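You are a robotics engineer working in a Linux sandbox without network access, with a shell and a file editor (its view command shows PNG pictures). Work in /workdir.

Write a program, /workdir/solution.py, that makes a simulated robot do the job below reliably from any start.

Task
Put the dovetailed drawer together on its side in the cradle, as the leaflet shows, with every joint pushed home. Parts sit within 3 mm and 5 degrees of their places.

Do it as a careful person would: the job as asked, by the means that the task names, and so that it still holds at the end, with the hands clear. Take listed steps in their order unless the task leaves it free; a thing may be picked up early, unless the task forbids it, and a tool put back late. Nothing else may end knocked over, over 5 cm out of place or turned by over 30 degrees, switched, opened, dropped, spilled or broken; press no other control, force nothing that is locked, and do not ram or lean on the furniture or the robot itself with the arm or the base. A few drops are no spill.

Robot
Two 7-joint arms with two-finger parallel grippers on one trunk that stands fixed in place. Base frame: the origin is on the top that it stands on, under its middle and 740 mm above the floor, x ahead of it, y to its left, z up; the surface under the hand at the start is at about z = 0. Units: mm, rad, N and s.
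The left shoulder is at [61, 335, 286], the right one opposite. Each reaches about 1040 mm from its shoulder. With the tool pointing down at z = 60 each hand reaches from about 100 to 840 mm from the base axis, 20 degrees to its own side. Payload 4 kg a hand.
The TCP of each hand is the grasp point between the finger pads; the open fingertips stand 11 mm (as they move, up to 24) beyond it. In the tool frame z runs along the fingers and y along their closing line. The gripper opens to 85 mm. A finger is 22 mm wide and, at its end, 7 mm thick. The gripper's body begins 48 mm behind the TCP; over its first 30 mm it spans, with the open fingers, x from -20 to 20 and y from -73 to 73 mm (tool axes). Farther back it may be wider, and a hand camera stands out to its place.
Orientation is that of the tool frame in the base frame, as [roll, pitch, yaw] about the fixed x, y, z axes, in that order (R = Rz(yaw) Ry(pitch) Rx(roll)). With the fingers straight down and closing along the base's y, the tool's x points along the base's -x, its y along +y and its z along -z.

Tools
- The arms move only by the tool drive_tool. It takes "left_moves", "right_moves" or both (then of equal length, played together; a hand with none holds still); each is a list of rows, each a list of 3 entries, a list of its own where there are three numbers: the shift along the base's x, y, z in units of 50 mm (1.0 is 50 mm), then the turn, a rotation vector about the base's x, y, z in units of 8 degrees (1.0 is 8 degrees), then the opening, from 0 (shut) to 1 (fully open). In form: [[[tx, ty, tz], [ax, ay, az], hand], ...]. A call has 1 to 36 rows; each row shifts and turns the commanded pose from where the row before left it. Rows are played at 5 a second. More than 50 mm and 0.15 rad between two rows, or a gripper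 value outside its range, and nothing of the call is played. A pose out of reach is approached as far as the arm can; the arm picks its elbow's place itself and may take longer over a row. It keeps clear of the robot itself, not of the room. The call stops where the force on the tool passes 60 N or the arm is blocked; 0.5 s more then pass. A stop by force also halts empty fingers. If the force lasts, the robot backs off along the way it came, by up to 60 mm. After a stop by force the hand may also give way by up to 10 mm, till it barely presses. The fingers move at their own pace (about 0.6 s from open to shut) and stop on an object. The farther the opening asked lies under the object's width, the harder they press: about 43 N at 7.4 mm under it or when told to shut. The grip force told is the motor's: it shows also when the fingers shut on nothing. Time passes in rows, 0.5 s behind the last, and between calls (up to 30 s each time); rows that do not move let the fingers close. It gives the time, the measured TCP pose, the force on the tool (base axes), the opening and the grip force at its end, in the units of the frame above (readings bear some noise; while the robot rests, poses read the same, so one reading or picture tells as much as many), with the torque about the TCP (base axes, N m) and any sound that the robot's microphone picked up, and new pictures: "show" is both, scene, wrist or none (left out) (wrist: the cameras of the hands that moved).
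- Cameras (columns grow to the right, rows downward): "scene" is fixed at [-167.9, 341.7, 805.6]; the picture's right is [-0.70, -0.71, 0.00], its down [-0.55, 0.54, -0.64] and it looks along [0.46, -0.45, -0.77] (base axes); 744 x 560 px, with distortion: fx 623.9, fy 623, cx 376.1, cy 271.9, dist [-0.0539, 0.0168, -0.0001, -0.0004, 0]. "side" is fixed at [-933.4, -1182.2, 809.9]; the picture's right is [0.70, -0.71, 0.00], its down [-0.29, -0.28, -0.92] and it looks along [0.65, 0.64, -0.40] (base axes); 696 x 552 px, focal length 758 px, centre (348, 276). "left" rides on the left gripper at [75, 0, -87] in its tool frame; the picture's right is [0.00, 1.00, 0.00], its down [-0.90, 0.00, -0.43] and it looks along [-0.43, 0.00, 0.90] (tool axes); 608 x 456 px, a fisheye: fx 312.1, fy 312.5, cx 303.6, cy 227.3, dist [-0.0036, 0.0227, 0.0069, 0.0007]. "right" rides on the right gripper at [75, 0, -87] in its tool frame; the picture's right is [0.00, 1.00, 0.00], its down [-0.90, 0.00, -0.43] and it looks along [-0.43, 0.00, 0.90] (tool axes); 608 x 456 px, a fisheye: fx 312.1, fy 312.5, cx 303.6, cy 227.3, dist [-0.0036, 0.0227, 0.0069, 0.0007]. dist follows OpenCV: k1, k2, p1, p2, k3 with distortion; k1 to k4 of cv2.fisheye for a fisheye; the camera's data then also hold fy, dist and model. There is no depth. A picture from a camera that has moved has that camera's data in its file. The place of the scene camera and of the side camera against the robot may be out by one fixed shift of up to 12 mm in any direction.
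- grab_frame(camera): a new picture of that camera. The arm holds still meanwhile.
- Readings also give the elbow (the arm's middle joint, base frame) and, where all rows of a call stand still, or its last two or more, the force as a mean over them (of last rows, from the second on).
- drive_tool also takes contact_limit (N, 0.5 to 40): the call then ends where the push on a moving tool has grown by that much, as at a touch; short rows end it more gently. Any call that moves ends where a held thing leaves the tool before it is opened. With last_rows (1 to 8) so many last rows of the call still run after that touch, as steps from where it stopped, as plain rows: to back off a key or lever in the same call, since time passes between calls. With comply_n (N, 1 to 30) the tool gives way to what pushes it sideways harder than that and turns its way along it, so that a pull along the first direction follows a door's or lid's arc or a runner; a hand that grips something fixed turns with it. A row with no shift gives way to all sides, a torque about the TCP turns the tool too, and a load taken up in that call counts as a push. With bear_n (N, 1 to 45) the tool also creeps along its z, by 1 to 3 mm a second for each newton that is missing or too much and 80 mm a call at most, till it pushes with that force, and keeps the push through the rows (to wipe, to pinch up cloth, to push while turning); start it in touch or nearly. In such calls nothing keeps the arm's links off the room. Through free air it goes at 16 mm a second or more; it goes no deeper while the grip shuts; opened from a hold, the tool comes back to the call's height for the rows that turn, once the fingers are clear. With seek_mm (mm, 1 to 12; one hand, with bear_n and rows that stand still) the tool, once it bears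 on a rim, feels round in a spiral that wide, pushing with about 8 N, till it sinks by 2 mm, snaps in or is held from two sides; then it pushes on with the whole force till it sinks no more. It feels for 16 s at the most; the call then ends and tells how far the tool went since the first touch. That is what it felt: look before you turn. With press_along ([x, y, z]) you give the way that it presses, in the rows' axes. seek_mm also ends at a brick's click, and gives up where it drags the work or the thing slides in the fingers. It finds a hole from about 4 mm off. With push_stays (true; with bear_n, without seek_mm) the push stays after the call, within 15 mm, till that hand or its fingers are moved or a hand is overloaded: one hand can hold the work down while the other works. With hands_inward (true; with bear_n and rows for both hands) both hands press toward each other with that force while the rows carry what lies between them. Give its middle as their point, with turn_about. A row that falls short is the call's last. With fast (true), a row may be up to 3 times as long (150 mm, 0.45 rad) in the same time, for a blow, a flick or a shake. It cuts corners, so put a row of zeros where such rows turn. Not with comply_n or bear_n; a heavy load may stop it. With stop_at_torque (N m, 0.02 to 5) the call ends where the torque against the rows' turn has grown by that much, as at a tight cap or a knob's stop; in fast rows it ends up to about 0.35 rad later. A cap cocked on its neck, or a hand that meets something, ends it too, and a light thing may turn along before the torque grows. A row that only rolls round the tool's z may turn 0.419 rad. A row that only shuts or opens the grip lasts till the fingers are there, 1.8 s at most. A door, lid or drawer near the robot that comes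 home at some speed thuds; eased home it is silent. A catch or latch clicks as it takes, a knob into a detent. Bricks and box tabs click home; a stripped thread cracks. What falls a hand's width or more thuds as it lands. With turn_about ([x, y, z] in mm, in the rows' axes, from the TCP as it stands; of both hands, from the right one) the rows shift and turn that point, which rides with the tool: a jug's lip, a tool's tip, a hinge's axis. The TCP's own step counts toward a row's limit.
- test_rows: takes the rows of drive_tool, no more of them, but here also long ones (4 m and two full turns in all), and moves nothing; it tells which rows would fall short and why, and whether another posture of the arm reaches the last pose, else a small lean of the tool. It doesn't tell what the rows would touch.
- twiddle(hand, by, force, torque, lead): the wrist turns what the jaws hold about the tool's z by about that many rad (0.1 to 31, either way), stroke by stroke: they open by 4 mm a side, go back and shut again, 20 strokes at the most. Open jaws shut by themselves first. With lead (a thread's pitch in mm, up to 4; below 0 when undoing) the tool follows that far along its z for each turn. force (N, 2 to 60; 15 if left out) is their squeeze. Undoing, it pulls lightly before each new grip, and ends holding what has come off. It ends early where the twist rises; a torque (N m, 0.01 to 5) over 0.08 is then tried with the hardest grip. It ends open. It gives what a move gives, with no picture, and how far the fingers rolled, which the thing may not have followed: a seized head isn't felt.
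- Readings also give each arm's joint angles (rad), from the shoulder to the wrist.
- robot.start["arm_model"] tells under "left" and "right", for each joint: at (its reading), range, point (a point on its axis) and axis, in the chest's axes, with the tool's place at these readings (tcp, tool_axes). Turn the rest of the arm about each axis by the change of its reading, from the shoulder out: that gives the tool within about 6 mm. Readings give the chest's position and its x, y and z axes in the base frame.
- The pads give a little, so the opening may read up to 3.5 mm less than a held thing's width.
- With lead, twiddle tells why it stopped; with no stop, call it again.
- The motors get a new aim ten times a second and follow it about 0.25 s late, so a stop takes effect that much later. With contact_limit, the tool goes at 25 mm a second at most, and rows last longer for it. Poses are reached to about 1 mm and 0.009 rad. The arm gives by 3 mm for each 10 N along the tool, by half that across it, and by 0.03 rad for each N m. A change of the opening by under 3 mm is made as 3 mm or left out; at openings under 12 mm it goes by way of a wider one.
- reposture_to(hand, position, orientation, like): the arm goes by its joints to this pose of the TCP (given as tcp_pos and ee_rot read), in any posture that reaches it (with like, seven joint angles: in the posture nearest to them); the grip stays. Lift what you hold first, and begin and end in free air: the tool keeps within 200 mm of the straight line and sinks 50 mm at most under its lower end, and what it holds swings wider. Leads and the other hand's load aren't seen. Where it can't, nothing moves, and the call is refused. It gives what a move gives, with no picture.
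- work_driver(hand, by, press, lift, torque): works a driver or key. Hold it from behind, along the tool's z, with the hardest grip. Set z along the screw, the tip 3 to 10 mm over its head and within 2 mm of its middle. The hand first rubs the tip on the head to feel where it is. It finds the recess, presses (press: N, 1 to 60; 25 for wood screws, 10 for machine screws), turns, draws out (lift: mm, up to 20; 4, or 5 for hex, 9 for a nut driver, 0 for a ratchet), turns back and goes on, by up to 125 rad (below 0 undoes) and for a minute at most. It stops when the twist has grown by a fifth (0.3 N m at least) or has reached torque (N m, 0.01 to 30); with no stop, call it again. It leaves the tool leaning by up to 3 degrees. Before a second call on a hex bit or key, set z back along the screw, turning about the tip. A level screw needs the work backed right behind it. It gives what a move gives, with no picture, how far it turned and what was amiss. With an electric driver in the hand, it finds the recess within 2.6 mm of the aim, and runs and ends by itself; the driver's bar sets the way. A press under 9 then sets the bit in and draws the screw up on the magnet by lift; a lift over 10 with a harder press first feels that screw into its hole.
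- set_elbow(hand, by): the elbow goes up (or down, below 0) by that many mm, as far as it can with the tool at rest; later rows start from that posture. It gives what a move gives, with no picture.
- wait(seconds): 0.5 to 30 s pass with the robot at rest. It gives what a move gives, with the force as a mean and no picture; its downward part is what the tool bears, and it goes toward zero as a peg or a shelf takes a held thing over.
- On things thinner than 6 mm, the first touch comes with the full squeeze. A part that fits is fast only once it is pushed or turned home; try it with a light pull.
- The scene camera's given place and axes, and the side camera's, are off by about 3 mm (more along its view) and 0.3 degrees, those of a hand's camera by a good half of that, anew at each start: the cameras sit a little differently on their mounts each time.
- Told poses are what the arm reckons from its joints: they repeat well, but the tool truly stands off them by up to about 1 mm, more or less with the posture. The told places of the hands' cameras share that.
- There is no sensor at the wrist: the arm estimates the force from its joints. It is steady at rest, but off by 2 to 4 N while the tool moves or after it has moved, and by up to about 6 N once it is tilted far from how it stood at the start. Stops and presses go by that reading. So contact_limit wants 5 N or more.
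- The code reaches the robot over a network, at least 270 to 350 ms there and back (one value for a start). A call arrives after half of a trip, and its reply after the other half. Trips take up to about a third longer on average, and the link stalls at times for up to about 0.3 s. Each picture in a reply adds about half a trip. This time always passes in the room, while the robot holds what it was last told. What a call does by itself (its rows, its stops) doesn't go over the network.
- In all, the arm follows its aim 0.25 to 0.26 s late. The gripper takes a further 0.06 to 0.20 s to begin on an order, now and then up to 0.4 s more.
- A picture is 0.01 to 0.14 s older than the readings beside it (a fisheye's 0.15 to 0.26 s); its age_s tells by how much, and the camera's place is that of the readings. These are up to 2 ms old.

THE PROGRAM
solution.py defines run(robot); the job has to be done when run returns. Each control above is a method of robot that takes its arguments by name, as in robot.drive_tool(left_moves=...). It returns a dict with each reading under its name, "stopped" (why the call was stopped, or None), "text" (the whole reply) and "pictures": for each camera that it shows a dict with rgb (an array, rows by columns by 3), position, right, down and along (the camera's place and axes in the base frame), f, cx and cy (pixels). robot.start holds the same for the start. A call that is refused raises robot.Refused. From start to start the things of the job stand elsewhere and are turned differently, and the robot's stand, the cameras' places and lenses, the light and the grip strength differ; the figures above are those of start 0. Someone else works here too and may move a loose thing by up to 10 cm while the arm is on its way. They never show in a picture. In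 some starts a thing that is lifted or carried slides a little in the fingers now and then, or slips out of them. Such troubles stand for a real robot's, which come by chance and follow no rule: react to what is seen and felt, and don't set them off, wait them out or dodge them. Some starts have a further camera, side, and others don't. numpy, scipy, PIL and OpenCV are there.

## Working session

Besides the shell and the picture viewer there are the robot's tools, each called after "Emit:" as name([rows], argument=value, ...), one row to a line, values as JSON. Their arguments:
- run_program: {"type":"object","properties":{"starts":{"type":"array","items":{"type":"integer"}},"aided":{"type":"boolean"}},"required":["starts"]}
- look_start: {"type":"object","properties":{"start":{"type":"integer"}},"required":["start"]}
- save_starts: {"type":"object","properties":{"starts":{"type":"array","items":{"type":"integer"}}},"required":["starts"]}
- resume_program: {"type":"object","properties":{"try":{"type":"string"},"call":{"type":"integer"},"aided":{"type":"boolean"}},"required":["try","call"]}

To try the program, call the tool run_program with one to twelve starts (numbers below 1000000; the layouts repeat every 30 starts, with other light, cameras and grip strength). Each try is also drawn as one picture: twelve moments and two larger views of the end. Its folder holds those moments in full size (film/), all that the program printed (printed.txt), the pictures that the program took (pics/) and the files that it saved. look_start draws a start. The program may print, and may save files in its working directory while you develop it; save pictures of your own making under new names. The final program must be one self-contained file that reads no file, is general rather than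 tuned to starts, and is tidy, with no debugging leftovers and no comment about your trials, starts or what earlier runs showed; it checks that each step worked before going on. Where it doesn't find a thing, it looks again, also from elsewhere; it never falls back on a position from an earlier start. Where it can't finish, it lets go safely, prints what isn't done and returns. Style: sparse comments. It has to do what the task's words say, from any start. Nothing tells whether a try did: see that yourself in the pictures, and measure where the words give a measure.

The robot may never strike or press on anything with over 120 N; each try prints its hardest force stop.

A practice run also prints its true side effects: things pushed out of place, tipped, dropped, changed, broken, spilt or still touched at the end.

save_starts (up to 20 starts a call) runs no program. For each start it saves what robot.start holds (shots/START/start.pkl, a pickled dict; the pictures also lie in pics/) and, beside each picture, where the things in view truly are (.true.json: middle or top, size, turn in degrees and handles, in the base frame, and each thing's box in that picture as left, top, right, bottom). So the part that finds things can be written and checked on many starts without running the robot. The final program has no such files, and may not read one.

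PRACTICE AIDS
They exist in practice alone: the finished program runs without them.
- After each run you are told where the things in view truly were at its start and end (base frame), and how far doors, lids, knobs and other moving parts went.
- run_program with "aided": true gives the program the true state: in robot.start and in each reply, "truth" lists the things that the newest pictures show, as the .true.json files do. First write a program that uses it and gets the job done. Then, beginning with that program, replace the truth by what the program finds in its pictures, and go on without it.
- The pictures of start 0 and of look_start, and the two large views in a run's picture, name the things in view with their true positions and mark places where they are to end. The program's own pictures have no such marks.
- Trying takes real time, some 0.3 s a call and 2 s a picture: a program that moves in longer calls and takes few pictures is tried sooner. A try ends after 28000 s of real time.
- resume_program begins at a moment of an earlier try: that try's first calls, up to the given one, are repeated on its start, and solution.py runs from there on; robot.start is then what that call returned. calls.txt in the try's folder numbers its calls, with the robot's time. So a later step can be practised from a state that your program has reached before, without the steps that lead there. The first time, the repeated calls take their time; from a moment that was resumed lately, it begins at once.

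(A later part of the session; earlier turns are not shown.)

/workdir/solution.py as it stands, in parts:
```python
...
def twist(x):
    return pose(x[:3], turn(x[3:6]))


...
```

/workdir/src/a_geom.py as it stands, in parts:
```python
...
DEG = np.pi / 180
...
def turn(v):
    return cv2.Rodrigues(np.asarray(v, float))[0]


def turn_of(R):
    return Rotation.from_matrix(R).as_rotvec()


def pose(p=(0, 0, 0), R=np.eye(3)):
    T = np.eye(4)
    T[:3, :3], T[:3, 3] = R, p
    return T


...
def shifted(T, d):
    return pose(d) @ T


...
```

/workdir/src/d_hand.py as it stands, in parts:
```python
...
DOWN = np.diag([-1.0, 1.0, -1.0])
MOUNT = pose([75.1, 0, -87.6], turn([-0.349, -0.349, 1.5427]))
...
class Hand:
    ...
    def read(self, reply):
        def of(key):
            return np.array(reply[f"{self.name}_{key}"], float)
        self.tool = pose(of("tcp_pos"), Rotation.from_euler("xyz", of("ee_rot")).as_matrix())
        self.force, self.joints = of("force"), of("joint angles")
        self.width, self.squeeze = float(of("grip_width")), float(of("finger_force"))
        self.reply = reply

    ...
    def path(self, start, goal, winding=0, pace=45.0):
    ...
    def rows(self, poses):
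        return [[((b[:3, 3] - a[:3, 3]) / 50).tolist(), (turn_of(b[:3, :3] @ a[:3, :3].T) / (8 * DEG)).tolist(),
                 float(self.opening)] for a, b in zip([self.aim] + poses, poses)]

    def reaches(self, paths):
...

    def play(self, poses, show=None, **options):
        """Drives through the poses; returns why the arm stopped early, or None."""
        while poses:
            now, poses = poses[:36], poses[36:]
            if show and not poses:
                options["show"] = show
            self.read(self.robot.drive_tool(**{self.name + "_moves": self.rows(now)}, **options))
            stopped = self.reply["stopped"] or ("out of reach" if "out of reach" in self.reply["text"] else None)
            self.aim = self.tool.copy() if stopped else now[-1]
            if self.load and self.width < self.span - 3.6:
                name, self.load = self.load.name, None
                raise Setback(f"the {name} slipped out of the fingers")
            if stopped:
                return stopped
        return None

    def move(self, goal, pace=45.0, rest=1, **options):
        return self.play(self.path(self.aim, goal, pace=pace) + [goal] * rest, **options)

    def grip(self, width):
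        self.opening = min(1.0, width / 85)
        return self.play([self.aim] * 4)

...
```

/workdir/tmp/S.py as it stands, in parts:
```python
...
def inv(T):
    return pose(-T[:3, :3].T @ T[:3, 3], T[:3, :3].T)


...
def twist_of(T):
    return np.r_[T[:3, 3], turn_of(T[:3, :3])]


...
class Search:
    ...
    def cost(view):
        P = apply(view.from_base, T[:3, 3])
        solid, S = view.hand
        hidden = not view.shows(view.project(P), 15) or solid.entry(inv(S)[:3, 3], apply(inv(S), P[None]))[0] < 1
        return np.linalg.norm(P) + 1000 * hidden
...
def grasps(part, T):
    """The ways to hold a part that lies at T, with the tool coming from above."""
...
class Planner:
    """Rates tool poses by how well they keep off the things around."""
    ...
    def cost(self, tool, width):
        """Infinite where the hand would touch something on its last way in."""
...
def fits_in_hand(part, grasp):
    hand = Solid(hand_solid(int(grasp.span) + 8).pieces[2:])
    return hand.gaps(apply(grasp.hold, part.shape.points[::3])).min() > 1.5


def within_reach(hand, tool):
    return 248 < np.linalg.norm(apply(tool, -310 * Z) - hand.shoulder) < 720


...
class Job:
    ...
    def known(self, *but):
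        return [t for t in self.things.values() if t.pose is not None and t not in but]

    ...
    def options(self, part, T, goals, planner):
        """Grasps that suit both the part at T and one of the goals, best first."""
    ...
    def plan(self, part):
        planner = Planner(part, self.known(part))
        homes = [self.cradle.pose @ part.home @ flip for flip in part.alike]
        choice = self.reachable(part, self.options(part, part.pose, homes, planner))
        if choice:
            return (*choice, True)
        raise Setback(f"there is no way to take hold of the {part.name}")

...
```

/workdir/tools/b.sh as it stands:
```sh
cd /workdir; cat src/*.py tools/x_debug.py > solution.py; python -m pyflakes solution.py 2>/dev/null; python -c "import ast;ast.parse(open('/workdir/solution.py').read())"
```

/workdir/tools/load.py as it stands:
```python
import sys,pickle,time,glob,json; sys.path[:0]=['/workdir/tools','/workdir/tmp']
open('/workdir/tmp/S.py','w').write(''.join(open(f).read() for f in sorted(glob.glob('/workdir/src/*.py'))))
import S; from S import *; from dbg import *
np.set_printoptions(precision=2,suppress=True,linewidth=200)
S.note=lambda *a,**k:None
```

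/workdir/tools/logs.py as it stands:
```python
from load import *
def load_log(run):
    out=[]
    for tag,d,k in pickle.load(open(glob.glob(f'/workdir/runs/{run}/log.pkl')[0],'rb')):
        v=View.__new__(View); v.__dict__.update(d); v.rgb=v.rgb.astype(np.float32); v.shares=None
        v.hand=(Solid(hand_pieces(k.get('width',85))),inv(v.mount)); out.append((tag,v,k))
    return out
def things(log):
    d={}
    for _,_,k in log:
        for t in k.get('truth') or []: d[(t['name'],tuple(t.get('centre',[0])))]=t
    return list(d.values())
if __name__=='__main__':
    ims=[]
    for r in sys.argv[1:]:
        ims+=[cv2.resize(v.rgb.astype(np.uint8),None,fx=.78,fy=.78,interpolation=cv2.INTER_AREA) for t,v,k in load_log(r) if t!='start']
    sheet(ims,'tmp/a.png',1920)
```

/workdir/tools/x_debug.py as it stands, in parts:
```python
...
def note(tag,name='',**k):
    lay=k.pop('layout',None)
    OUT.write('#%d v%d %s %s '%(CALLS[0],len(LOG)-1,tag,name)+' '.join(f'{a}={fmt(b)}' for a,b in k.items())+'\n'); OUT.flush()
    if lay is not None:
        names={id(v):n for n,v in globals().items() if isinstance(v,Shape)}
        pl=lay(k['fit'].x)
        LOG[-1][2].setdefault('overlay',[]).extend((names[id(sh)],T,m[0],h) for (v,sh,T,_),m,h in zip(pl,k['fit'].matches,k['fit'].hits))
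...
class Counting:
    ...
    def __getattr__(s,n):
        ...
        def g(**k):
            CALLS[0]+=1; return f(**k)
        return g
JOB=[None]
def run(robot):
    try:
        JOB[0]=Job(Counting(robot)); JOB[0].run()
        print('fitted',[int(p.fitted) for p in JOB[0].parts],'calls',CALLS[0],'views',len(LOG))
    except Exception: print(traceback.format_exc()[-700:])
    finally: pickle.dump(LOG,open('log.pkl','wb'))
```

```bash
cd /workdir; cat > tools/x3.py <<'E'
import pickle
def grid(T): return pose(np.round(T[:3,3],1),T[:3,:3])
def run(robot):
    L=Hand(robot,'left'); out=[]; rng=np.random.default_rng(1)
    T=pose([300,40,230],DOWN)
    def rec(tag): out.append((tag,L.aim.copy(),L.tool.copy(),L.joints.copy(),L.force.copy(),L.reply['time_s'],rows[:]))
    def go(ps,**k):
        ps=[grid(p) for p in ps]; rows[:]=L.rows(ps); L.play(ps,**k)
    rows=[]
    rec('start')
    go(L.path(L.aim,T)+[T,T]); rec('start')
    for away in (2,5,12):
        for i in range(16):
            a=rng.uniform(-.3,.3)
            G=pose(T[:3,3]+away*np.array([np.cos(a),np.sin(a),0.5])*rng.choice([-1,1]),turn(rng.choice([-1,1],3)*away*0.006*rng.uniform(.8,1.2,3))@DOWN)
            go([G,T,T]); rec('a%g'%away)
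    for i in range(12):
        G=pose(T[:3,3]+rng.normal(size=3)*6,turn(rng.normal(size=3)*0.02)@DOWN)
        go([G,T,T]); rec('top')
        H=L.tool.copy()
        go([shifted(H,-z*Z) for z in (0,1.5,3,4.5,4.5)],**({'contact_limit':10} if i%2 else {})); rec('low')
        go([shifted(H,-z*Z) for z in (6,8,10,12,14,16,18,20,20)],**({'contact_limit':10} if i%2 else {})); rec('lower')
    for i in range(40):
        G=pose(T[:3,3],turn(rng.normal(size=3)*(0.1,0.1,0.4))@DOWN)
        go(L.path(L.aim,G)+[G]); rec('rot')
    pickle.dump((out,robot.start['arm_model']),open('m.pkl','wb'))
    print(robot.start['pictures']['left'].keys(),robot.start['pictures']['left']['right'],robot.start['pictures']['left']['position'],L.reply['left_ee_rot'])
E
cat src/a_geom.py src/b_parts.py src/c_fit.py src/d_hand.py tools/x3.py > solution.py
cat > tools/t13.py <<'E'
from load import *
out,model=pickle.load(open(glob.glob('runs/016_*/m.pkl')[0],'rb'))
E={}
for tag,aim,tool,*_ in out: E.setdefault(tag,[]).append(np.r_[tool[:3,3]-aim[:3,3],turn_of(tool[:3,:3]@aim[:3,:3].T)*1000])
for k,v in E.items():
    v=np.array(v); print(k,'mean',v.mean(0),'sd',v.std(0))
    if k[0]=='a': print(v[:,[0,1,3,4,5]].T.round(1))
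print(np.array(E['low']).T.round(1)); print(np.array(E['lower']).T.round(1))
def sim(mode):
    R=out[0][1][:3,:3]; e=[]
    for tag,aim,tool,q,f,t,rows in out[1:]:
        for r in rows:
            v=np.array(r[1])*8*DEG
            if mode=='vec': v=v.round(3)
            R=turn(v)@R
            if mode=='row': R=Rotation.from_euler('xyz',Rotation.from_matrix(R).as_euler('xyz').round(3)).as_matrix()
        if mode=='call': R=Rotation.from_euler('xyz',Rotation.from_matrix(R).as_euler('xyz').round(3)).as_matrix()
        e.append(turn_of(tool[:3,:3]@R.T)*1000)
    e=np.array(e); print(mode,e.std(0),e[:40].mean(0),e[-40:].mean(0))
for m in ('exact','vec','row','call'): sim(m)
E
```

```text
(no output)
```

Emit:
run_program(starts=[0], aided=true)

```text
start 0: the program ran to its end; ended at 217 s after 125 calls; force stops 0; side effects: none; picture: runs/016_start0/film.png
truly, at the start (base frame, mm): drawer front middle [370.0, 121.0, 60.0], turned 49.0 degrees; drawer back middle [241.0, 146.0, 68.0], turned 3.0 degrees; drawer bottom middle [256.0, -271.0, 60.0], turned 20.0 degrees; divider middle [141.0, 141.0, 60.0], turned 3.0 degrees; divider middle [191.0, 143.0, 60.0], turned 3.0 degrees; upper drawer side middle [172.0, -435.0, 6.0], turned 102.0 degrees; drawer leaflet middle [533.0, -220.0, 133.0], turned -97.0 degrees; carton leaflet middle [531.0, 255.0, 133.0], turned 90.0 degrees; panel block middle [256.0, -273.0, 15.0], turned -70.0 degrees; board rest middle [270.0, -375.0, 7.0], turned -90.0 degrees; slim diamond middle [370.0, 275.0, 10.0], turned -83.0 degrees; lower drawer side middle [220.0, -80.0, 15.0], turned -90.0 degrees; slim diamond middle [370.0, 370.0, 10.0], turned -99.0 degrees; slim diamond middle [275.0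, 322.0, 10.0], turned -86.0 degrees; slotted block middle [166.0, 142.0, 15.0], turned 3.0 degrees; slim diamond middle [180.0, 275.0, 10.0], turned -96.0 degrees
truly, at the end (base frame, mm): drawer front middle [370.0, 121.0, 60.0], turned 49.0 degrees; drawer back middle [241.0, 146.0, 68.0], turned 3.0 degrees; drawer bottom middle [256.0, -271.0, 60.0], turned 20.0 degrees; divider middle [141.0, 141.0, 60.0], turned 3.0 degrees; divider middle [191.0, 143.0, 60.0], turned 3.0 degrees; upper drawer side middle [172.0, -435.0, 6.0], turned 102.0 degrees; drawer leaflet middle [533.0, -220.0, 133.0], turned -97.0 degrees; lower drawer side middle [220.0, -80.0, 15.0], turned -90.0 degrees; slotted block middle [166.0, 142.0, 15.0], turned 3.0 degrees; slim diamond middle [370.0, 275.0, 10.0], turned -83.0 degrees; panel block middle [256.0, -273.0, 15.0], turned -70.0 degrees; slim diamond middle [180.0, 275.0, 10.0], turned -96.0 degrees; board rest middle [270.0, -375.0, 7.0], turned -90.0 degrees; carton leaflet middle [531.0, 255.0, 133.0], turned 90.0 degrees; slim diamond middle [275.0, 322.0, 10.0], turned -86.0 degrees; slim diamond middle [370.0, 370.0, 10.0], turned -99.0 degrees
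dict_keys(['position', 'right', 'down', 'along', 'f', 'cx', 'cy', 'fy', 'dist', 'model', 'age_s', 'rgb']) [-1.2e-03  1.0e+00  7.0e-04] [366.4 129.9 433.7] [-3.129, 0.152, -3.037]
```

```bash
cd /workdir; python tools/t13.py | cut -c1-200; cat runs/016*/printed.txt | cut -c1-600
```

```text
start mean [-0.25  0.    0.05  0.2  -1.    0.3 ] sd [0.25 0.   0.05 0.2  1.   0.3 ]
a2 mean [ 0.03  0.01  0.14 -0.76 -1.06 -0.26] sd [0.22 0.2  0.19 1.67 1.48 1.28]
[[ 0.2 -0.3 -0.2 -0.2 -0.2  0.1  0.1  0.2  0.2  0.1  0.1 -0.3 -0.1  0.   0.4  0.4]
 [-0.3 -0.1 -0.1 -0.1 -0.3  0.1  0.3  0.   0.1  0.  -0.1  0.1  0.  -0.1  0.2  0.5]
 [ 0.4 -4.6  0.6 -1.6 -1.6  0.6  0.6  0.6  0.6  0.6 -3.6  1.6 -1.6 -1.6 -1.6 -1.6]
 [-2.   2.  -2.  -2.  -2.  -2.  -2.  -2.  -2.  -2.   2.  -3.  -0.  -0.  -0.   0. ]
 [ 0.6 -1.6  0.4  0.4  0.4  0.4  0.4  0.4  0.4 -1.6 -1.6 -3.6  1.6  0.4  0.4 -1.6]]
a5 mean [-0.03  0.19  0.1  -0.65  0.75 -0.47] sd [0.27 0.41 0.41 2.63 2.08 2.43]
[[ 0.2  0.   0.1 -0.1 -0.2  0.2  0.   0.1 -0.2  0.2  0.2 -0.2 -0.6 -0.3  0.5 -0.4]
 [ 0.6 -0.6  0.4  0.3  0.4  0.8  0.5  0.3  0.2 -0.4 -0.1  0.6  0.4  0.2 -0.6  0. ]
 [-1.6 -1.6 -4.6 -3.6 -0.4  1.6 -0.4 -1.6  0.6 -3.6  0.4  0.4  3.6  5.6 -3.6 -1.6]
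 [ 0.   2.   0.   0.   3.   4.   3.   2.   4.  -0.  -2.  -2.   2.  -0.  -2.  -2. ]
 [-1.6 -1.6 -1.6 -3.6  3.6 -0.6 -3.6 -0.6 -1.6  1.6  1.6  3.6  3.6 -3.6 -1.6 -1.6]]
a12 mean [ 0.01  0.14  0.09  0.14 -0.94 -1.25] sd [0.45 0.27 0.21 2.33 2.36 1.92]
[[ 0.4 -0.5 -0.1  0.1  0.6  0.6 -0.4 -0.4 -0.5 -0.4  0.6  0.7 -0.2 -0.6 -0.1  0.3]
 [-0.2  0.3 -0.4  0.4  0.5  0.3  0.3  0.3  0.1  0.2  0.   0.4  0.2  0.3 -0.1 -0.4]
 [ 1.6  1.6 -0.4  1.6 -0.6 -1.6 -4.6  1.6 -0.6 -1.6  0.6 -0.6  1.6  5.6 -3.6  1.6]
 [-0.  -2.  -3.   2.   2.  -0.   2.   2.  -2.  -4.  -5.  -2.  -0.  -0.  -0.  -5. ]
 [-3.6 -1.6 -1.6 -3.6 -1.6  1.6 -1.6 -1.6 -1.6  3.6 -1.6 -3.6 -1.6 -0.6  1.6 -2.6]]
top mean [ 0.01  0.15  0.18 -0.86 -0.75 -1.8 ] sd [0.3  0.19 0.19 2.24 3.03 2.62]
low mean [ 0.13 -0.2   0.02  0.37  0.5   0.08] sd [0.18 0.15 0.24 0.68 0.76 0.28]
lower mean [-0.05  0.   -0.03  0.28  0.5   0.07] sd [0.19 0.18 0.27 0.66 0.76 0.67]
rot mean [ 0.1   0.02 -0.05 -0.03 -0.56 -0.56] sd [0.31 0.3  0.28 2.39 2.34 2.2 ]
[[ 0.   0.2  0.3  0.1  0.3  0.2  0.4 -0.3  0.2  0.1  0.2 -0.1]
 [-0.3 -0.2 -0.2 -0.3 -0.3 -0.3  0.  -0.2  0.1 -0.4 -0.3  0. ]
 [ 0.3 -0.1  0.1  0.1  0.2 -0.1 -0.4  0.1  0.2  0.2  0.1 -0.5]
 [ 0.   1.2  0.  -0.   0.  -0.   0.   0.   0.   1.   0.   2.2]
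 [ 0.  -0.   1.   1.   2.   0.   0.   0.   0.   2.   0.   0. ]
 [ 0.  -0.  -0.   0.   0.   1.   0.   0.   0.  -0.   0.  -0. ]]
[[-0.2 -0.2 -0.2 -0.1  0.2  0.   0.3  0.   0.1  0.1 -0.3 -0.3]
 [-0.5  0.   0.1  0.   0.1  0.1 -0.1  0.   0.3  0.   0.   0. ]
 [ 0.1 -0.2 -0.2 -0.2  0.  -0.3  0.5 -0.5  0.1  0.2  0.3 -0.1]
 [ 0.   1.2  0.  -0.   0.  -0.   0.   0.   0.   0.   0.   2.2]
 [ 0.  -0.   1.   1.   2.   0.   0.   0.   0.   2.   0.   0. ]
 [ 0.  -0.  -0.   0.   0.  -1.2  0.   0.   0.   2.   0.  -0. ]]
exact [2.13 2.18 2.  ] [-0.61 -0.15 -0.58] [-0.03 -0.56 -0.56]
vec [3.11 3.17 7.61] [-1.02  1.85 -2.17] [ 0.4   5.65 11.31]
row [4.29 4.66 2.75] [-1.21  1.85 -2.09] [ 3.54  8.92 -4.61]
call [2.2  2.22 2.04] [-0.03 -0.15 -1.16] [ 1.35 -0.83 -1.38]
dict_keys(['position', 'right', 'down', 'along', 'f', 'cx', 'cy', 'fy', 'dist', 'model', 'age_s', 'rgb']) [-1.2e-03  1.0e+00  7.0e-04] [366.4 129.9 433.7] [-3.129, 0.152, -3.037]
```

```bash
cd /workdir; export OMP_NUM_THREADS=1 OPENBLAS_NUM_THREADS=1; cat tools/t12.py | cut -c1-200; for s in 62 77 85; do grep -v -e review runs/013_start$s/notes.txt | cut -c1-150 | grep -e plan -e "accept [a-z ]* ok" | awk '!seen[$4 $5]++' | cut -d' ' -f3-5,9-20; echo; done; python -c "
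from PIL import Image
ims=[Image.open(f'shots/{s}/pics/000_scene.png').resize((620,467)) for s in (2,17,25)]
W=Image.new('RGB',(1860,467))
for i,m in enumerate(ims): W.paste(m,(620*i,0))
W.save('tmp/a.png')"
```

```text
from logs import *
class Rb:
    start=pickle.load(open('shots/0/start.pkl','rb'))
job=Job(Rb)
for n,p in pickle.load(open('runs/'+sys.argv[1]+'/poses.pkl','rb')).items(): job.things[n].pose=p
part=job.parts[0]; pl=Planner(part,job.known(part)); goal=job.cradle.pose@part.home
print(part.pose)
for g in grasps(part,part.pose):
    a=part.pose@inv(g.hold); b=goal@inv(g.hold)
    if b[2,2]<-0.45 and abs(inv(g.hold)[2,3])>20: print(round(g.span),inv(g.hold)[:3,3].round(),'lean %.0f %.0f'%(np.arccos(-a[2,2])/DEG,np.arccos(-b[2,2])/DEG),'camz %.1f'%a[2,0],'%.1f %.1f'%(pl.cost
accept cradle ok=True n7120 pose=[319.70 19.74 15.46 | -1 -1 1]
accept slotted block m0.75 n2156 pose=[353.62 274.07 12.90 | -1 -2 -2980]
accept bottom ok=True n1072 pose=[251.77 -155.48 58.53 | -50 48 1720]
accept panel block m0.84 n658 pose=[251.79 -157.49 14.73 | -2 -2 -1421]
accept first divider m0.83 n536 pose=[329.53 270.74 58.57 | -2 2 1742]
accept second divider m0.80 n537 pose=[378.35 277.81 59.42 | -2 12 1735]
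accept upper side m0.84 n1986 pose=[290.08 -346.95 10.87 | 39 59 -3080]
accept back ok=True n1414 pose=[427.91 286.53 66.91 | 2 7 1732]
accept front ok=True n1442 pose=[132.43 135.97 59.06 | -2 1 -725]
accept board rest m0.87 n906 pose=[301.15 -291.19 5.40 | -1 -1 2549]
plan front hand=left 136.07 108.70 | -2 1 -725] end=[319.51 109.33 119.02 | -1 -1

accept cradle ok=True n7401 pose=[271.42 70.66 15.97 | 1 -2 1]
accept slotted block m0.67 n2384 pose=[328.60 322.97 13.95 | 5 -8 189]
accept bottom ok=True n1594 pose=[362.30 -116.24 58.41 | -35 -62 -906]
accept panel block m0.87 n687 pose=[362.65 -117.71 14.63 | -1 -2 -907]
accept first divider m0.83 n569 pose=[352.86 327.06 60.04 | -11 -4 -1388]
accept second divider m0.81 n569 pose=[303.77 317.99 59.67 | 2 8 1761]
accept upper side m0.84 n1904 pose=[294.32 -324.18 7.14 | -6 -5 -1163]
accept back ok=True n1470 pose=[401.57 336.88 68.36 | 3 6 1760]
accept front ok=True n1503 pose=[429.35 145.31 57.70 | -2481 1927 -3]
accept board rest m0.81 n1234 pose=[319.43 -225.81 5.86 | 0 1 3135]

accept cradle ok=True n7334 pose=[269.97 -31.30 16.68 | -0 0 0]
accept slotted block m0.59 n2121 pose=[268.23 218.52 13.86 | 2 -6 2820]
accept bottom ok=True n1546 pose=[326.70 -197.68 57.72 | -31 -45 -1150]
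accept panel block m0.84 n678 pose=[327.72 -199.49 14.64 | -2 1 1991]
accept first divider m0.77 n643 pose=[291.89 211.04 58.73 | -8 10 -1896]
accept second divider m0.74 n629 pose=[244.50 226.86 59.34 | -4 7 -1890]
accept upper side m0.85 n1819 pose=[320.10 -365.35 15.96 | -116 50 -2498]
accept back ok=True n1391 pose=[339.38 195.08 67.13 | 3 7 1251]
accept front ok=True n1728 pose=[419.35 -21.57 57.02 | 1 3 1493]
accept board rest m0.76 n843 pose=[318.63 -325.08 5.30 | 1 -3 3141]
plan front hand=right -21.51 106.66 | 1 3 1493] end=[269.95 58.21 120.31 | -0 0
```

View /workdir/tmp/a.png

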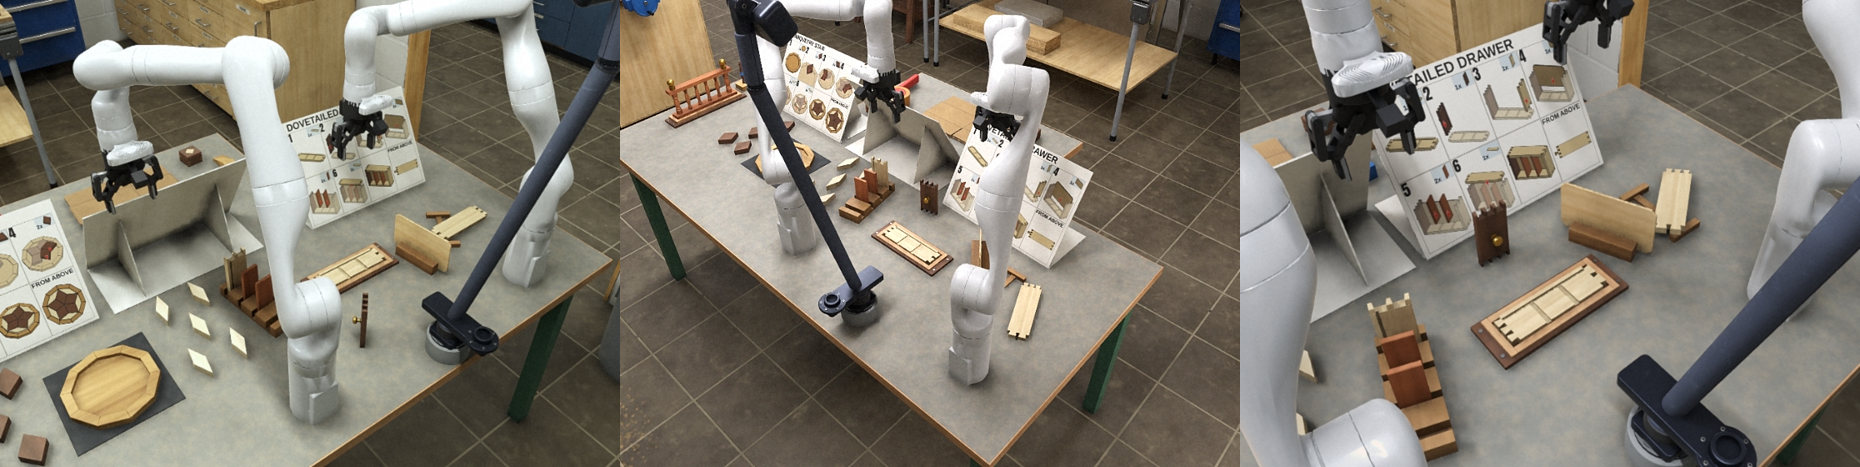

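```bash
cd /workdir; python - <<'E'
import pickle,numpy as np
s=pickle.load(open('shots/0/start.pkl','rb'))
for h in ('left','right'):
    m=s['arm_model'][h]
    print({k:v for k,v in m.items() if k!='joints'} if isinstance(m,dict) else type(m))
    for j in m['joints']: print('  ',j)
for k in (1,2,7,13):
    s=pickle.load(open(f'shots/{k}/start.pkl','rb')); print(k,s['left_joint angles'],s['right_joint angles'],s['left_tcp_pos'],s['right_tcp_pos'],s['chest position'],s['arm_model']['left']['joints'][1]['point'])
E
sed -n 20,45p runs/013_start85/calls.txt | tr '\n' ';'
```

```text
{'at': [0.1227, 0.3269, -0.51313, 1.3823, 0.15987, 1.47219, 2.51223], 'range': [[-3.05433, 3.05433], [-2.19911, 2.19911], [-3.05433, 3.05433], [0.03491, 2.53073], [-3.05433, 3.05433], [-2.04204, 2.04204], [-3.05433, 3.05433]], 'point': [[60.0, 330.0, -128.3], [60.7, 335.3, 0.0], [128.5, 333.4, 199.3], [191.9, 320.0, 399.5], [356.1, 192.9, 380.2], [441.3, 130.8, 369.9], [441.4, 130.6, 202.4]], 'axis': [[0.0, 0.0, -1.0], [0.1223, 0.9925, 0.0], [0.3187, -0.0393, 0.947], [0.5679, 0.8078, -0.1576], [0.8051, -0.585, -0.0974], [0.5879, 0.8089, 0.0008], [0.0013, 0.0, -1.0]], 'slides': [False, False, False, False, False, False, False], 'tcp': [441.6, 130.6, 60.4], 'tool_axes': [[-1.0, -0.001, -0.0013], [-0.001, 1.0, 0.0], [0.0013, 0.0, -1.0]]}
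20 31.6 s drive_tool;21 32.0 s test_rows;22 34.7 s drive_tool;23 55.1 s test_rows;24 55.4 s test_rows;25 55.7 s test_rows;26 56.0 s test_rows;27 56.4 s test_rows;28 56.7 s test_rows;29 57.1 s test_rows;30 57.4 s test_rows;31 57.8 s test_rows;32 58.1 s test_rows;33 58.5 s test_rows;34 61.3 s drive_tool;35 61.6 s test_rows;36 62.0 s test_rows;37 62.3 s test_rows;38 62.6 s test_rows;39 62.9 s test_rows;40 71.5 s drive_tool;41 73.6 s drive_tool;42 75.5 s drive_tool;43 76.9 s drive_tool;44 79.8 s drive_tool;45 81.8 s drive_tool;Traceback (most recent call last):
  File "<stdin>", line 6, in <module>
KeyError: 'joints'
```

```bash
cd /workdir; export OMP_NUM_THREADS=1 OPENBLAS_NUM_THREADS=1; cat > tools/t12.py <<'E'
from logs import *
class Rb:
    start=pickle.load(open('shots/0/start.pkl','rb'))
job=Job(Rb); log=load_log(sys.argv[1]); k=log[int(sys.argv[3]) if len(sys.argv)>3 else -1][2]
for n,(p,f) in k['things'].items(): job.things[n].pose=p; job.things[n].fitted=f
part=job.things[sys.argv[2]]; pl=Planner(part,job.known(part)); goal=job.cradle.pose@part.home
print(twist_of(part.pose)); print(pl.far_side)
for g in grasps(part,part.pose):
    a=part.pose@inv(g.hold); b=goal@inv(g.hold)
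    if b[2,2]<-0.45 and abs(inv(g.hold)[2,3])>20: print(round(g.span),inv(g.hold)[:3,3].round(),'lean %.0f %.0f'%(np.arccos(-a[2,2])/DEG,np.arccos(-b[2,2])/DEG),'%.1f %.1f'%(pl.cost(a,g.opening),pl.cost(b,int(g.span)+10)),fits_in_hand(part,g),[within_reach(h,a) and within_reach(h,b) for h in job.hands])
E
python tools/t12.py 013_start62 back | head -24; tail -25 runs/013_start62/calls.txt | tr '\n' ';'
```

```text
[427.91 286.53  66.91   0.     0.01   1.73]
[[   0.99   -0.14 -418.5 ]
 [   0.99    0.16 -493.33]
 [   0.92   -0.4  -469.85]
 [   0.85   -0.52 -502.39]
 [   0.99    0.16 -493.04]
 [   0.99    0.16 -493.16]]
12 [-0. -0. 46.] lean 60 60 inf inf False [np.True_, np.True_]
12 [-0. -0. 46.] lean 60 60 inf inf False [np.True_, np.True_]
12 [-0. -0. 48.] lean 45 45 2.9 1.5 False [np.True_, np.True_]
12 [-0. -0. 48.] lean 45 45 2.0 1.9 False [np.True_, np.True_]
12 [-0. -0. 50.] lean 30 30 1.7 0.7 True [np.True_, np.True_]
12 [-0. -0. 50.] lean 30 30 1.1 1.2 True [np.True_, np.True_]
12 [ 0. -0. 51.] lean 15 15 0.7 0.3 True [np.True_, np.True_]
12 [ 0. -0. 51.] lean 15 15 0.6 0.9 True [np.True_, np.True_]
12 [ 0. -0. 50.] lean 0 0 0.6 0.1 True [np.False_, np.True_]
12 [ 0. -0. 50.] lean 0 0 0.5 0.7 True [np.False_, np.True_]
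12 [ 0. -0. 51.] lean 15 15 0.7 0.3 True [np.False_, np.True_]
12 [ 0. -0. 51.] lean 15 15 0.6 0.9 True [np.False_, np.True_]
12 [ 0. -0. 50.] lean 30 30 1.2 0.7 True [np.False_, np.True_]
12 [ 0. -0. 50.] lean 30 30 1.1 2.7 True [np.False_, np.True_]
12 [ 0. -0. 48.] lean 45 45 2.1 1.5 False [np.False_, np.True_]
12 [ 0. -0. 48.] lean 45 45 2.0 inf False [np.False_, np.True_]
12 [-0. -0. 46.] lean 60 60 3.8 inf False [np.False_, np.True_]
93 124.4 s test_rows;94 124.8 s test_rows;95 125.1 s test_rows;96 125.5 s test_rows;97 125.8 s test_rows;98 126.2 s test_rows;99 126.5 s test_rows;100 126.8 s test_rows;101 127.2 s test_rows;102 127.5 s test_rows;103 127.9 s test_rows;104 128.2 s test_rows;105 128.6 s test_rows;106 128.9 s test_rows;107 129.3 s test_rows;108 129.7 s test_rows;109 130.0 s test_rows;110 130.3 s test_rows;111 130.7 s test_rows;112 131.0 s test_rows;113 131.4 s test_rows;114 131.7 s test_rows;115 132.0 s test_rows;116 132.3 s test_rows;117 136.3 s drive_tool;
```

```bash
cd /workdir; python - <<'E'
import re
s=open('src/d_hand.py').read()
s=s.replace('''    def play(self, poses, show=None, **options):
        """Drives through the poses; returns why the arm stopped early, or None."""
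        while poses:
            now, poses = poses[:36], poses[36:]
            if show and not poses:
                options["show"] = show
            self.read(self.robot.drive_tool(**{self.name + "_moves": self.rows(now)}, **options))
            stopped = self.reply["stopped"] or ("out of reach" if "out of reach" in self.reply["text"] else None)
            self.aim = self.tool.copy() if stopped else now[-1]
''','''    def play(self, poses, show=None, **options):
        """Drives through the poses; returns why the arm stopped early, or None."""
        while poses:
            now, poses = poses[:36], poses[36:]
            if show and not poses:
                options["show"] = show
            line = [self.aim] + now
            self.read(self.robot.drive_tool(**{self.name + "_moves": self.rows(now)}, **options))
            stopped = self.reply["stopped"] or ("out of reach" if "out of reach" in self.reply["text"] else None)
            if not stopped and "bear_n" not in options:
                self.aim = now[-1]
            elif "row's line" in (stopped or ""):
                self.aim = min((T for leg in zip(line, line[1:]) for T in self.path(*leg, pace=0.3)),
                               key=lambda T: np.linalg.norm((T - self.tool)[:3, 3]))
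            else:
                self.aim = self.tool
''')
s=s.replace('''        return [[((b[:3, 3] - a[:3, 3]) / 50).tolist(), (turn_of(b[:3, :3] @ a[:3, :3].T) / (8 * DEG)).tolist(),
                 float(self.opening)] for a, b in zip([self.aim] + poses, poses)]
''','''        # the robot keeps its aim to 0.1 mm, so only whole steps of that size are sent
        return [[((b[:3, 3].round(1) - a[:3, 3].round(1)) / 50).tolist(),
                 (turn_of(b[:3, :3] @ a[:3, :3].T) / (8 * DEG)).tolist(), float(self.opening)]
                for a, b in zip([self.aim] + poses, poses)]
''')
s=s.replace('''    def grip(self, width):''','''    def reckon(self):
        """After a landing in free air: draws the aim's record toward where the tool is."""
        off = twist_of(inv(self.aim) @ self.tool)
        far = np.linalg.norm(off[:3]) > 1.3 or np.linalg.norm(off[3:]) > 0.012
        self.aim = self.aim @ twist(off * (0.8 if far else 0.2))

    def grip(self, width):''')
open('src/d_hand.py','w').write(s)
E
cat > tools/resume.py <<'E'
"""resume.py RUN VIEW [experiment.py] : builds solution.py that starts from the state logged at that view"""
import sys,pickle,glob,base64
log=pickle.load(open(f'/workdir/runs/{sys.argv[1]}/log.pkl','rb')); i=int(sys.argv[2]); k=log[i][2]
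st=dict(things={n:(None if p is None else p.tolist(),f) for n,(p,f) in k['things'].items()},hand=k['hand'],load=k['load'],hold=None if k['hold'] is None else k['hold'].tolist(),
        mounts={e[2]['hand']:e[1]['mount'].tolist() for e in log[:i+1] if e is log[i] or e is not log[0] and e is not log[1]},width=k['width'],extra=k.get('extra'))
src=''.join(open(f).read() for f in sorted(glob.glob('/workdir/src/*.py')))+open('/workdir/tools/x_debug.py').read()
src+='\nSTATE='+repr(st).replace('np.True_','True').replace('np.False_','False')+'''
def begin(job):
    for n,(p,f) in STATE['things'].items(): job.things[n].pose=None if p is None else np.array(p); job.things[n].fitted=f
    for h in job.hands:
        h.mount=np.array(STATE['mounts'].get(h.name,MOUNT))
        if h.name==STATE['hand']:
            me=h
            if STATE['load']: h.load=job.things[STATE['load']]; h.hold=np.array(STATE['hold']); h.span=h.width; h.opening=0
    job.frame=job.cradle.pose
    return me
'''
src+=open(sys.argv[3]).read() if len(sys.argv)>3 else '\ndef experiment(job,hand): job.work()\n'
open('/workdir/solution.py','w').write(src); print('call',k['call'],k['hand'],k['load'])
E
python - <<'E'
s=open('/workdir/tools/x_debug.py').read()
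s=s.replace("JOB[0]=Job(Counting(robot)); JOB[0].run()","""JOB[0]=Job(Counting(robot))
        if 'STATE' in globals(): experiment(JOB[0],begin(JOB[0]))
        else: JOB[0].run()""")
s=s.replace("CALLS[0]+=1; return f(**k)","""CALLS[0]+=1; r=f(**k)
            if n=='test_rows' and 'short' in r['text']: note('TEST',r['text'][:420].replace('\\n',' '))
            return r""")
open('/workdir/tools/x_debug.py','w').write(s)
E
cat > tools/e2.py <<'E'
def experiment(job,hand):
    job.parts[0].fitted=True
    try: job.plan(job.parts[1])
    except Setback as e: print(e)
E
grep -c . runs/013_start62/notes.txt; grep sight runs/013_start62/notes.txt | tail -1 | cut -c1-30;  python tools/resume.py 013_start62 -1 tools/e2.py
```

```text
32
#46 v16 sight [] fit=q0.85 n89
call 46 left None
```

Emit:
resume_program(try="013_start62", call=46, aided=true)

```text
start 62: the program ran to its end; ended at 132 s after 69 calls; force stops 0; side effects: none; picture: runs/017_start62/film.png
truly, at the start (base frame, mm): drawer front middle [139.0, 143.0, 60.0], turned -131.0 degrees; drawer back middle [428.0, 287.0, 68.0], turned 9.0 degrees; drawer bottom middle [252.0, -154.0, 60.0], turned 9.0 degrees; divider middle [330.0, 271.0, 60.0], turned 9.0 degrees; divider middle [379.0, 279.0, 60.0], turned 9.0 degrees; upper drawer side middle [290.0, -347.0, 10.0], turned 93.0 degrees; drawer leaflet middle [604.0, -215.0, 133.0], turned -92.0 degrees; slotted block middle [354.0, 275.0, 15.0], turned 9.0 degrees; lower drawer side middle [320.0, 20.0, 15.0], turned -90.0 degrees; slim diamond middle [280.0, 375.0, 10.0], turned -96.0 degrees; slim diamond middle [470.0, 375.0, 10.0], turned -83.0 degrees; slim diamond middle [375.0, 422.0, 10.0], turned -86.0 degrees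; carton leaflet middle [631.0, 355.0, 133.0], turned 90.0 degrees; panel block middle [252.0, -157.0, 15.0], turned -81.0 degrees; slim diamond middle [280.0, 470.0, 10.0], turned -82.0 degrees; slim diamond middle [470.0, 470.0, 10.0], turned -99.0 degrees
truly, at the end (base frame, mm): drawer front middle [319.0, 117.0, 69.0], turned -90.0 degrees; drawer back middle [428.0, 287.0, 68.0], turned 9.0 degrees; drawer bottom middle [252.0, -154.0, 60.0], turned 9.0 degrees; divider middle [330.0, 271.0, 60.0], turned 9.0 degrees; divider middle [379.0, 279.0, 60.0], turned 9.0 degrees; upper drawer side middle [290.0, -347.0, 10.0], turned 93.0 degrees; lower drawer side middle [319.0, 19.0, 15.0], turned -90.0 degrees; slotted block middle [354.0, 275.0, 15.0], turned 9.0 degrees; slim diamond middle [280.0, 375.0, 10.0], turned -96.0 degrees; panel block middle [252.0, -157.0, 15.0], turned -81.0 degrees; slim diamond middle [470.0, 375.0, 10.0], turned -83.0 degrees; slim diamond middle [375.0, 422.0, 10.0], turned -86.0 degrees; slim diamond middle [280.0, 470.0, 10.0], turned -82.0 degrees; board rest middle [301.0, -292.0, 7.0], turned -124.0 degrees; carton leaflet middle [631.0, 355.0, 133.0], turned 90.0 degrees; slim diamond middle [470.0, 470.0, 10.0], turned -99.0 degrees
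there is no way to take hold of the back
fitted [1, 0, 0, 0, 0, 0] calls 69 views 0
```

```bash
cd /workdir; ls runs | tail -1; head -9 runs/017*/notes.txt | cut -c1-520
```

```text
017_start62
#1 v-1 TEST left hand would fall short: row 8, 9 (row 8: joint 1 at its end (1 is at the shoulder); short by 101.0 mm and 0.471 rad; another posture of the arm reaches the last pose) 
#7 v-1 TEST left hand would fall short: row 8 (row 8: joint 1 at its end (1 is at the shoulder); short by 101.0 mm and 0.471 rad; another posture of the arm reaches the last pose) 
#8 v-1 TEST left hand would fall short: row 9 (row 9: joint 1, 7 at its end (1 is at the shoulder); short by 112.0 mm and 1.361 rad; another posture of the arm reaches the last pose) 
#9 v-1 TEST left hand would fall short: row 8, 9 (row 8: joint 1 at its end (1 is at the shoulder); short by 76.0 mm and 0.367 rad; another posture of the arm reaches the last pose) 
#15 v-1 TEST left hand would fall short: row 8 (row 8: joint 1 at its end (1 is at the shoulder); short by 76.0 mm and 0.367 rad; another posture of the arm reaches the last pose) 
#16 v-1 TEST left hand would fall short: row 9 (row 9: joint 6, 7 at its end (1 is at the shoulder); short by 17.0 mm and 0.209 rad; another posture of the arm reaches the last pose) 
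#17 v-1 TEST left hand would fall short: row 8, 9 (row 8: joint 1 at its end (1 is at the shoulder); short by 157.0 mm and 0.716 rad; another posture of the arm reaches the last pose) 
#23 v-1 TEST left hand would fall short: row 8 (row 8: joint 1 at its end (1 is at the shoulder); short by 157.0 mm and 0.716 rad; another posture of the arm reaches the last pose) 
#24 v-1 TEST left hand would fall short: row 9 (row 9: joint 1, 7 at its end (1 is at the shoulder); short by 86.0 mm and 1.03 rad; another posture of the arm reaches the last pose) 
```

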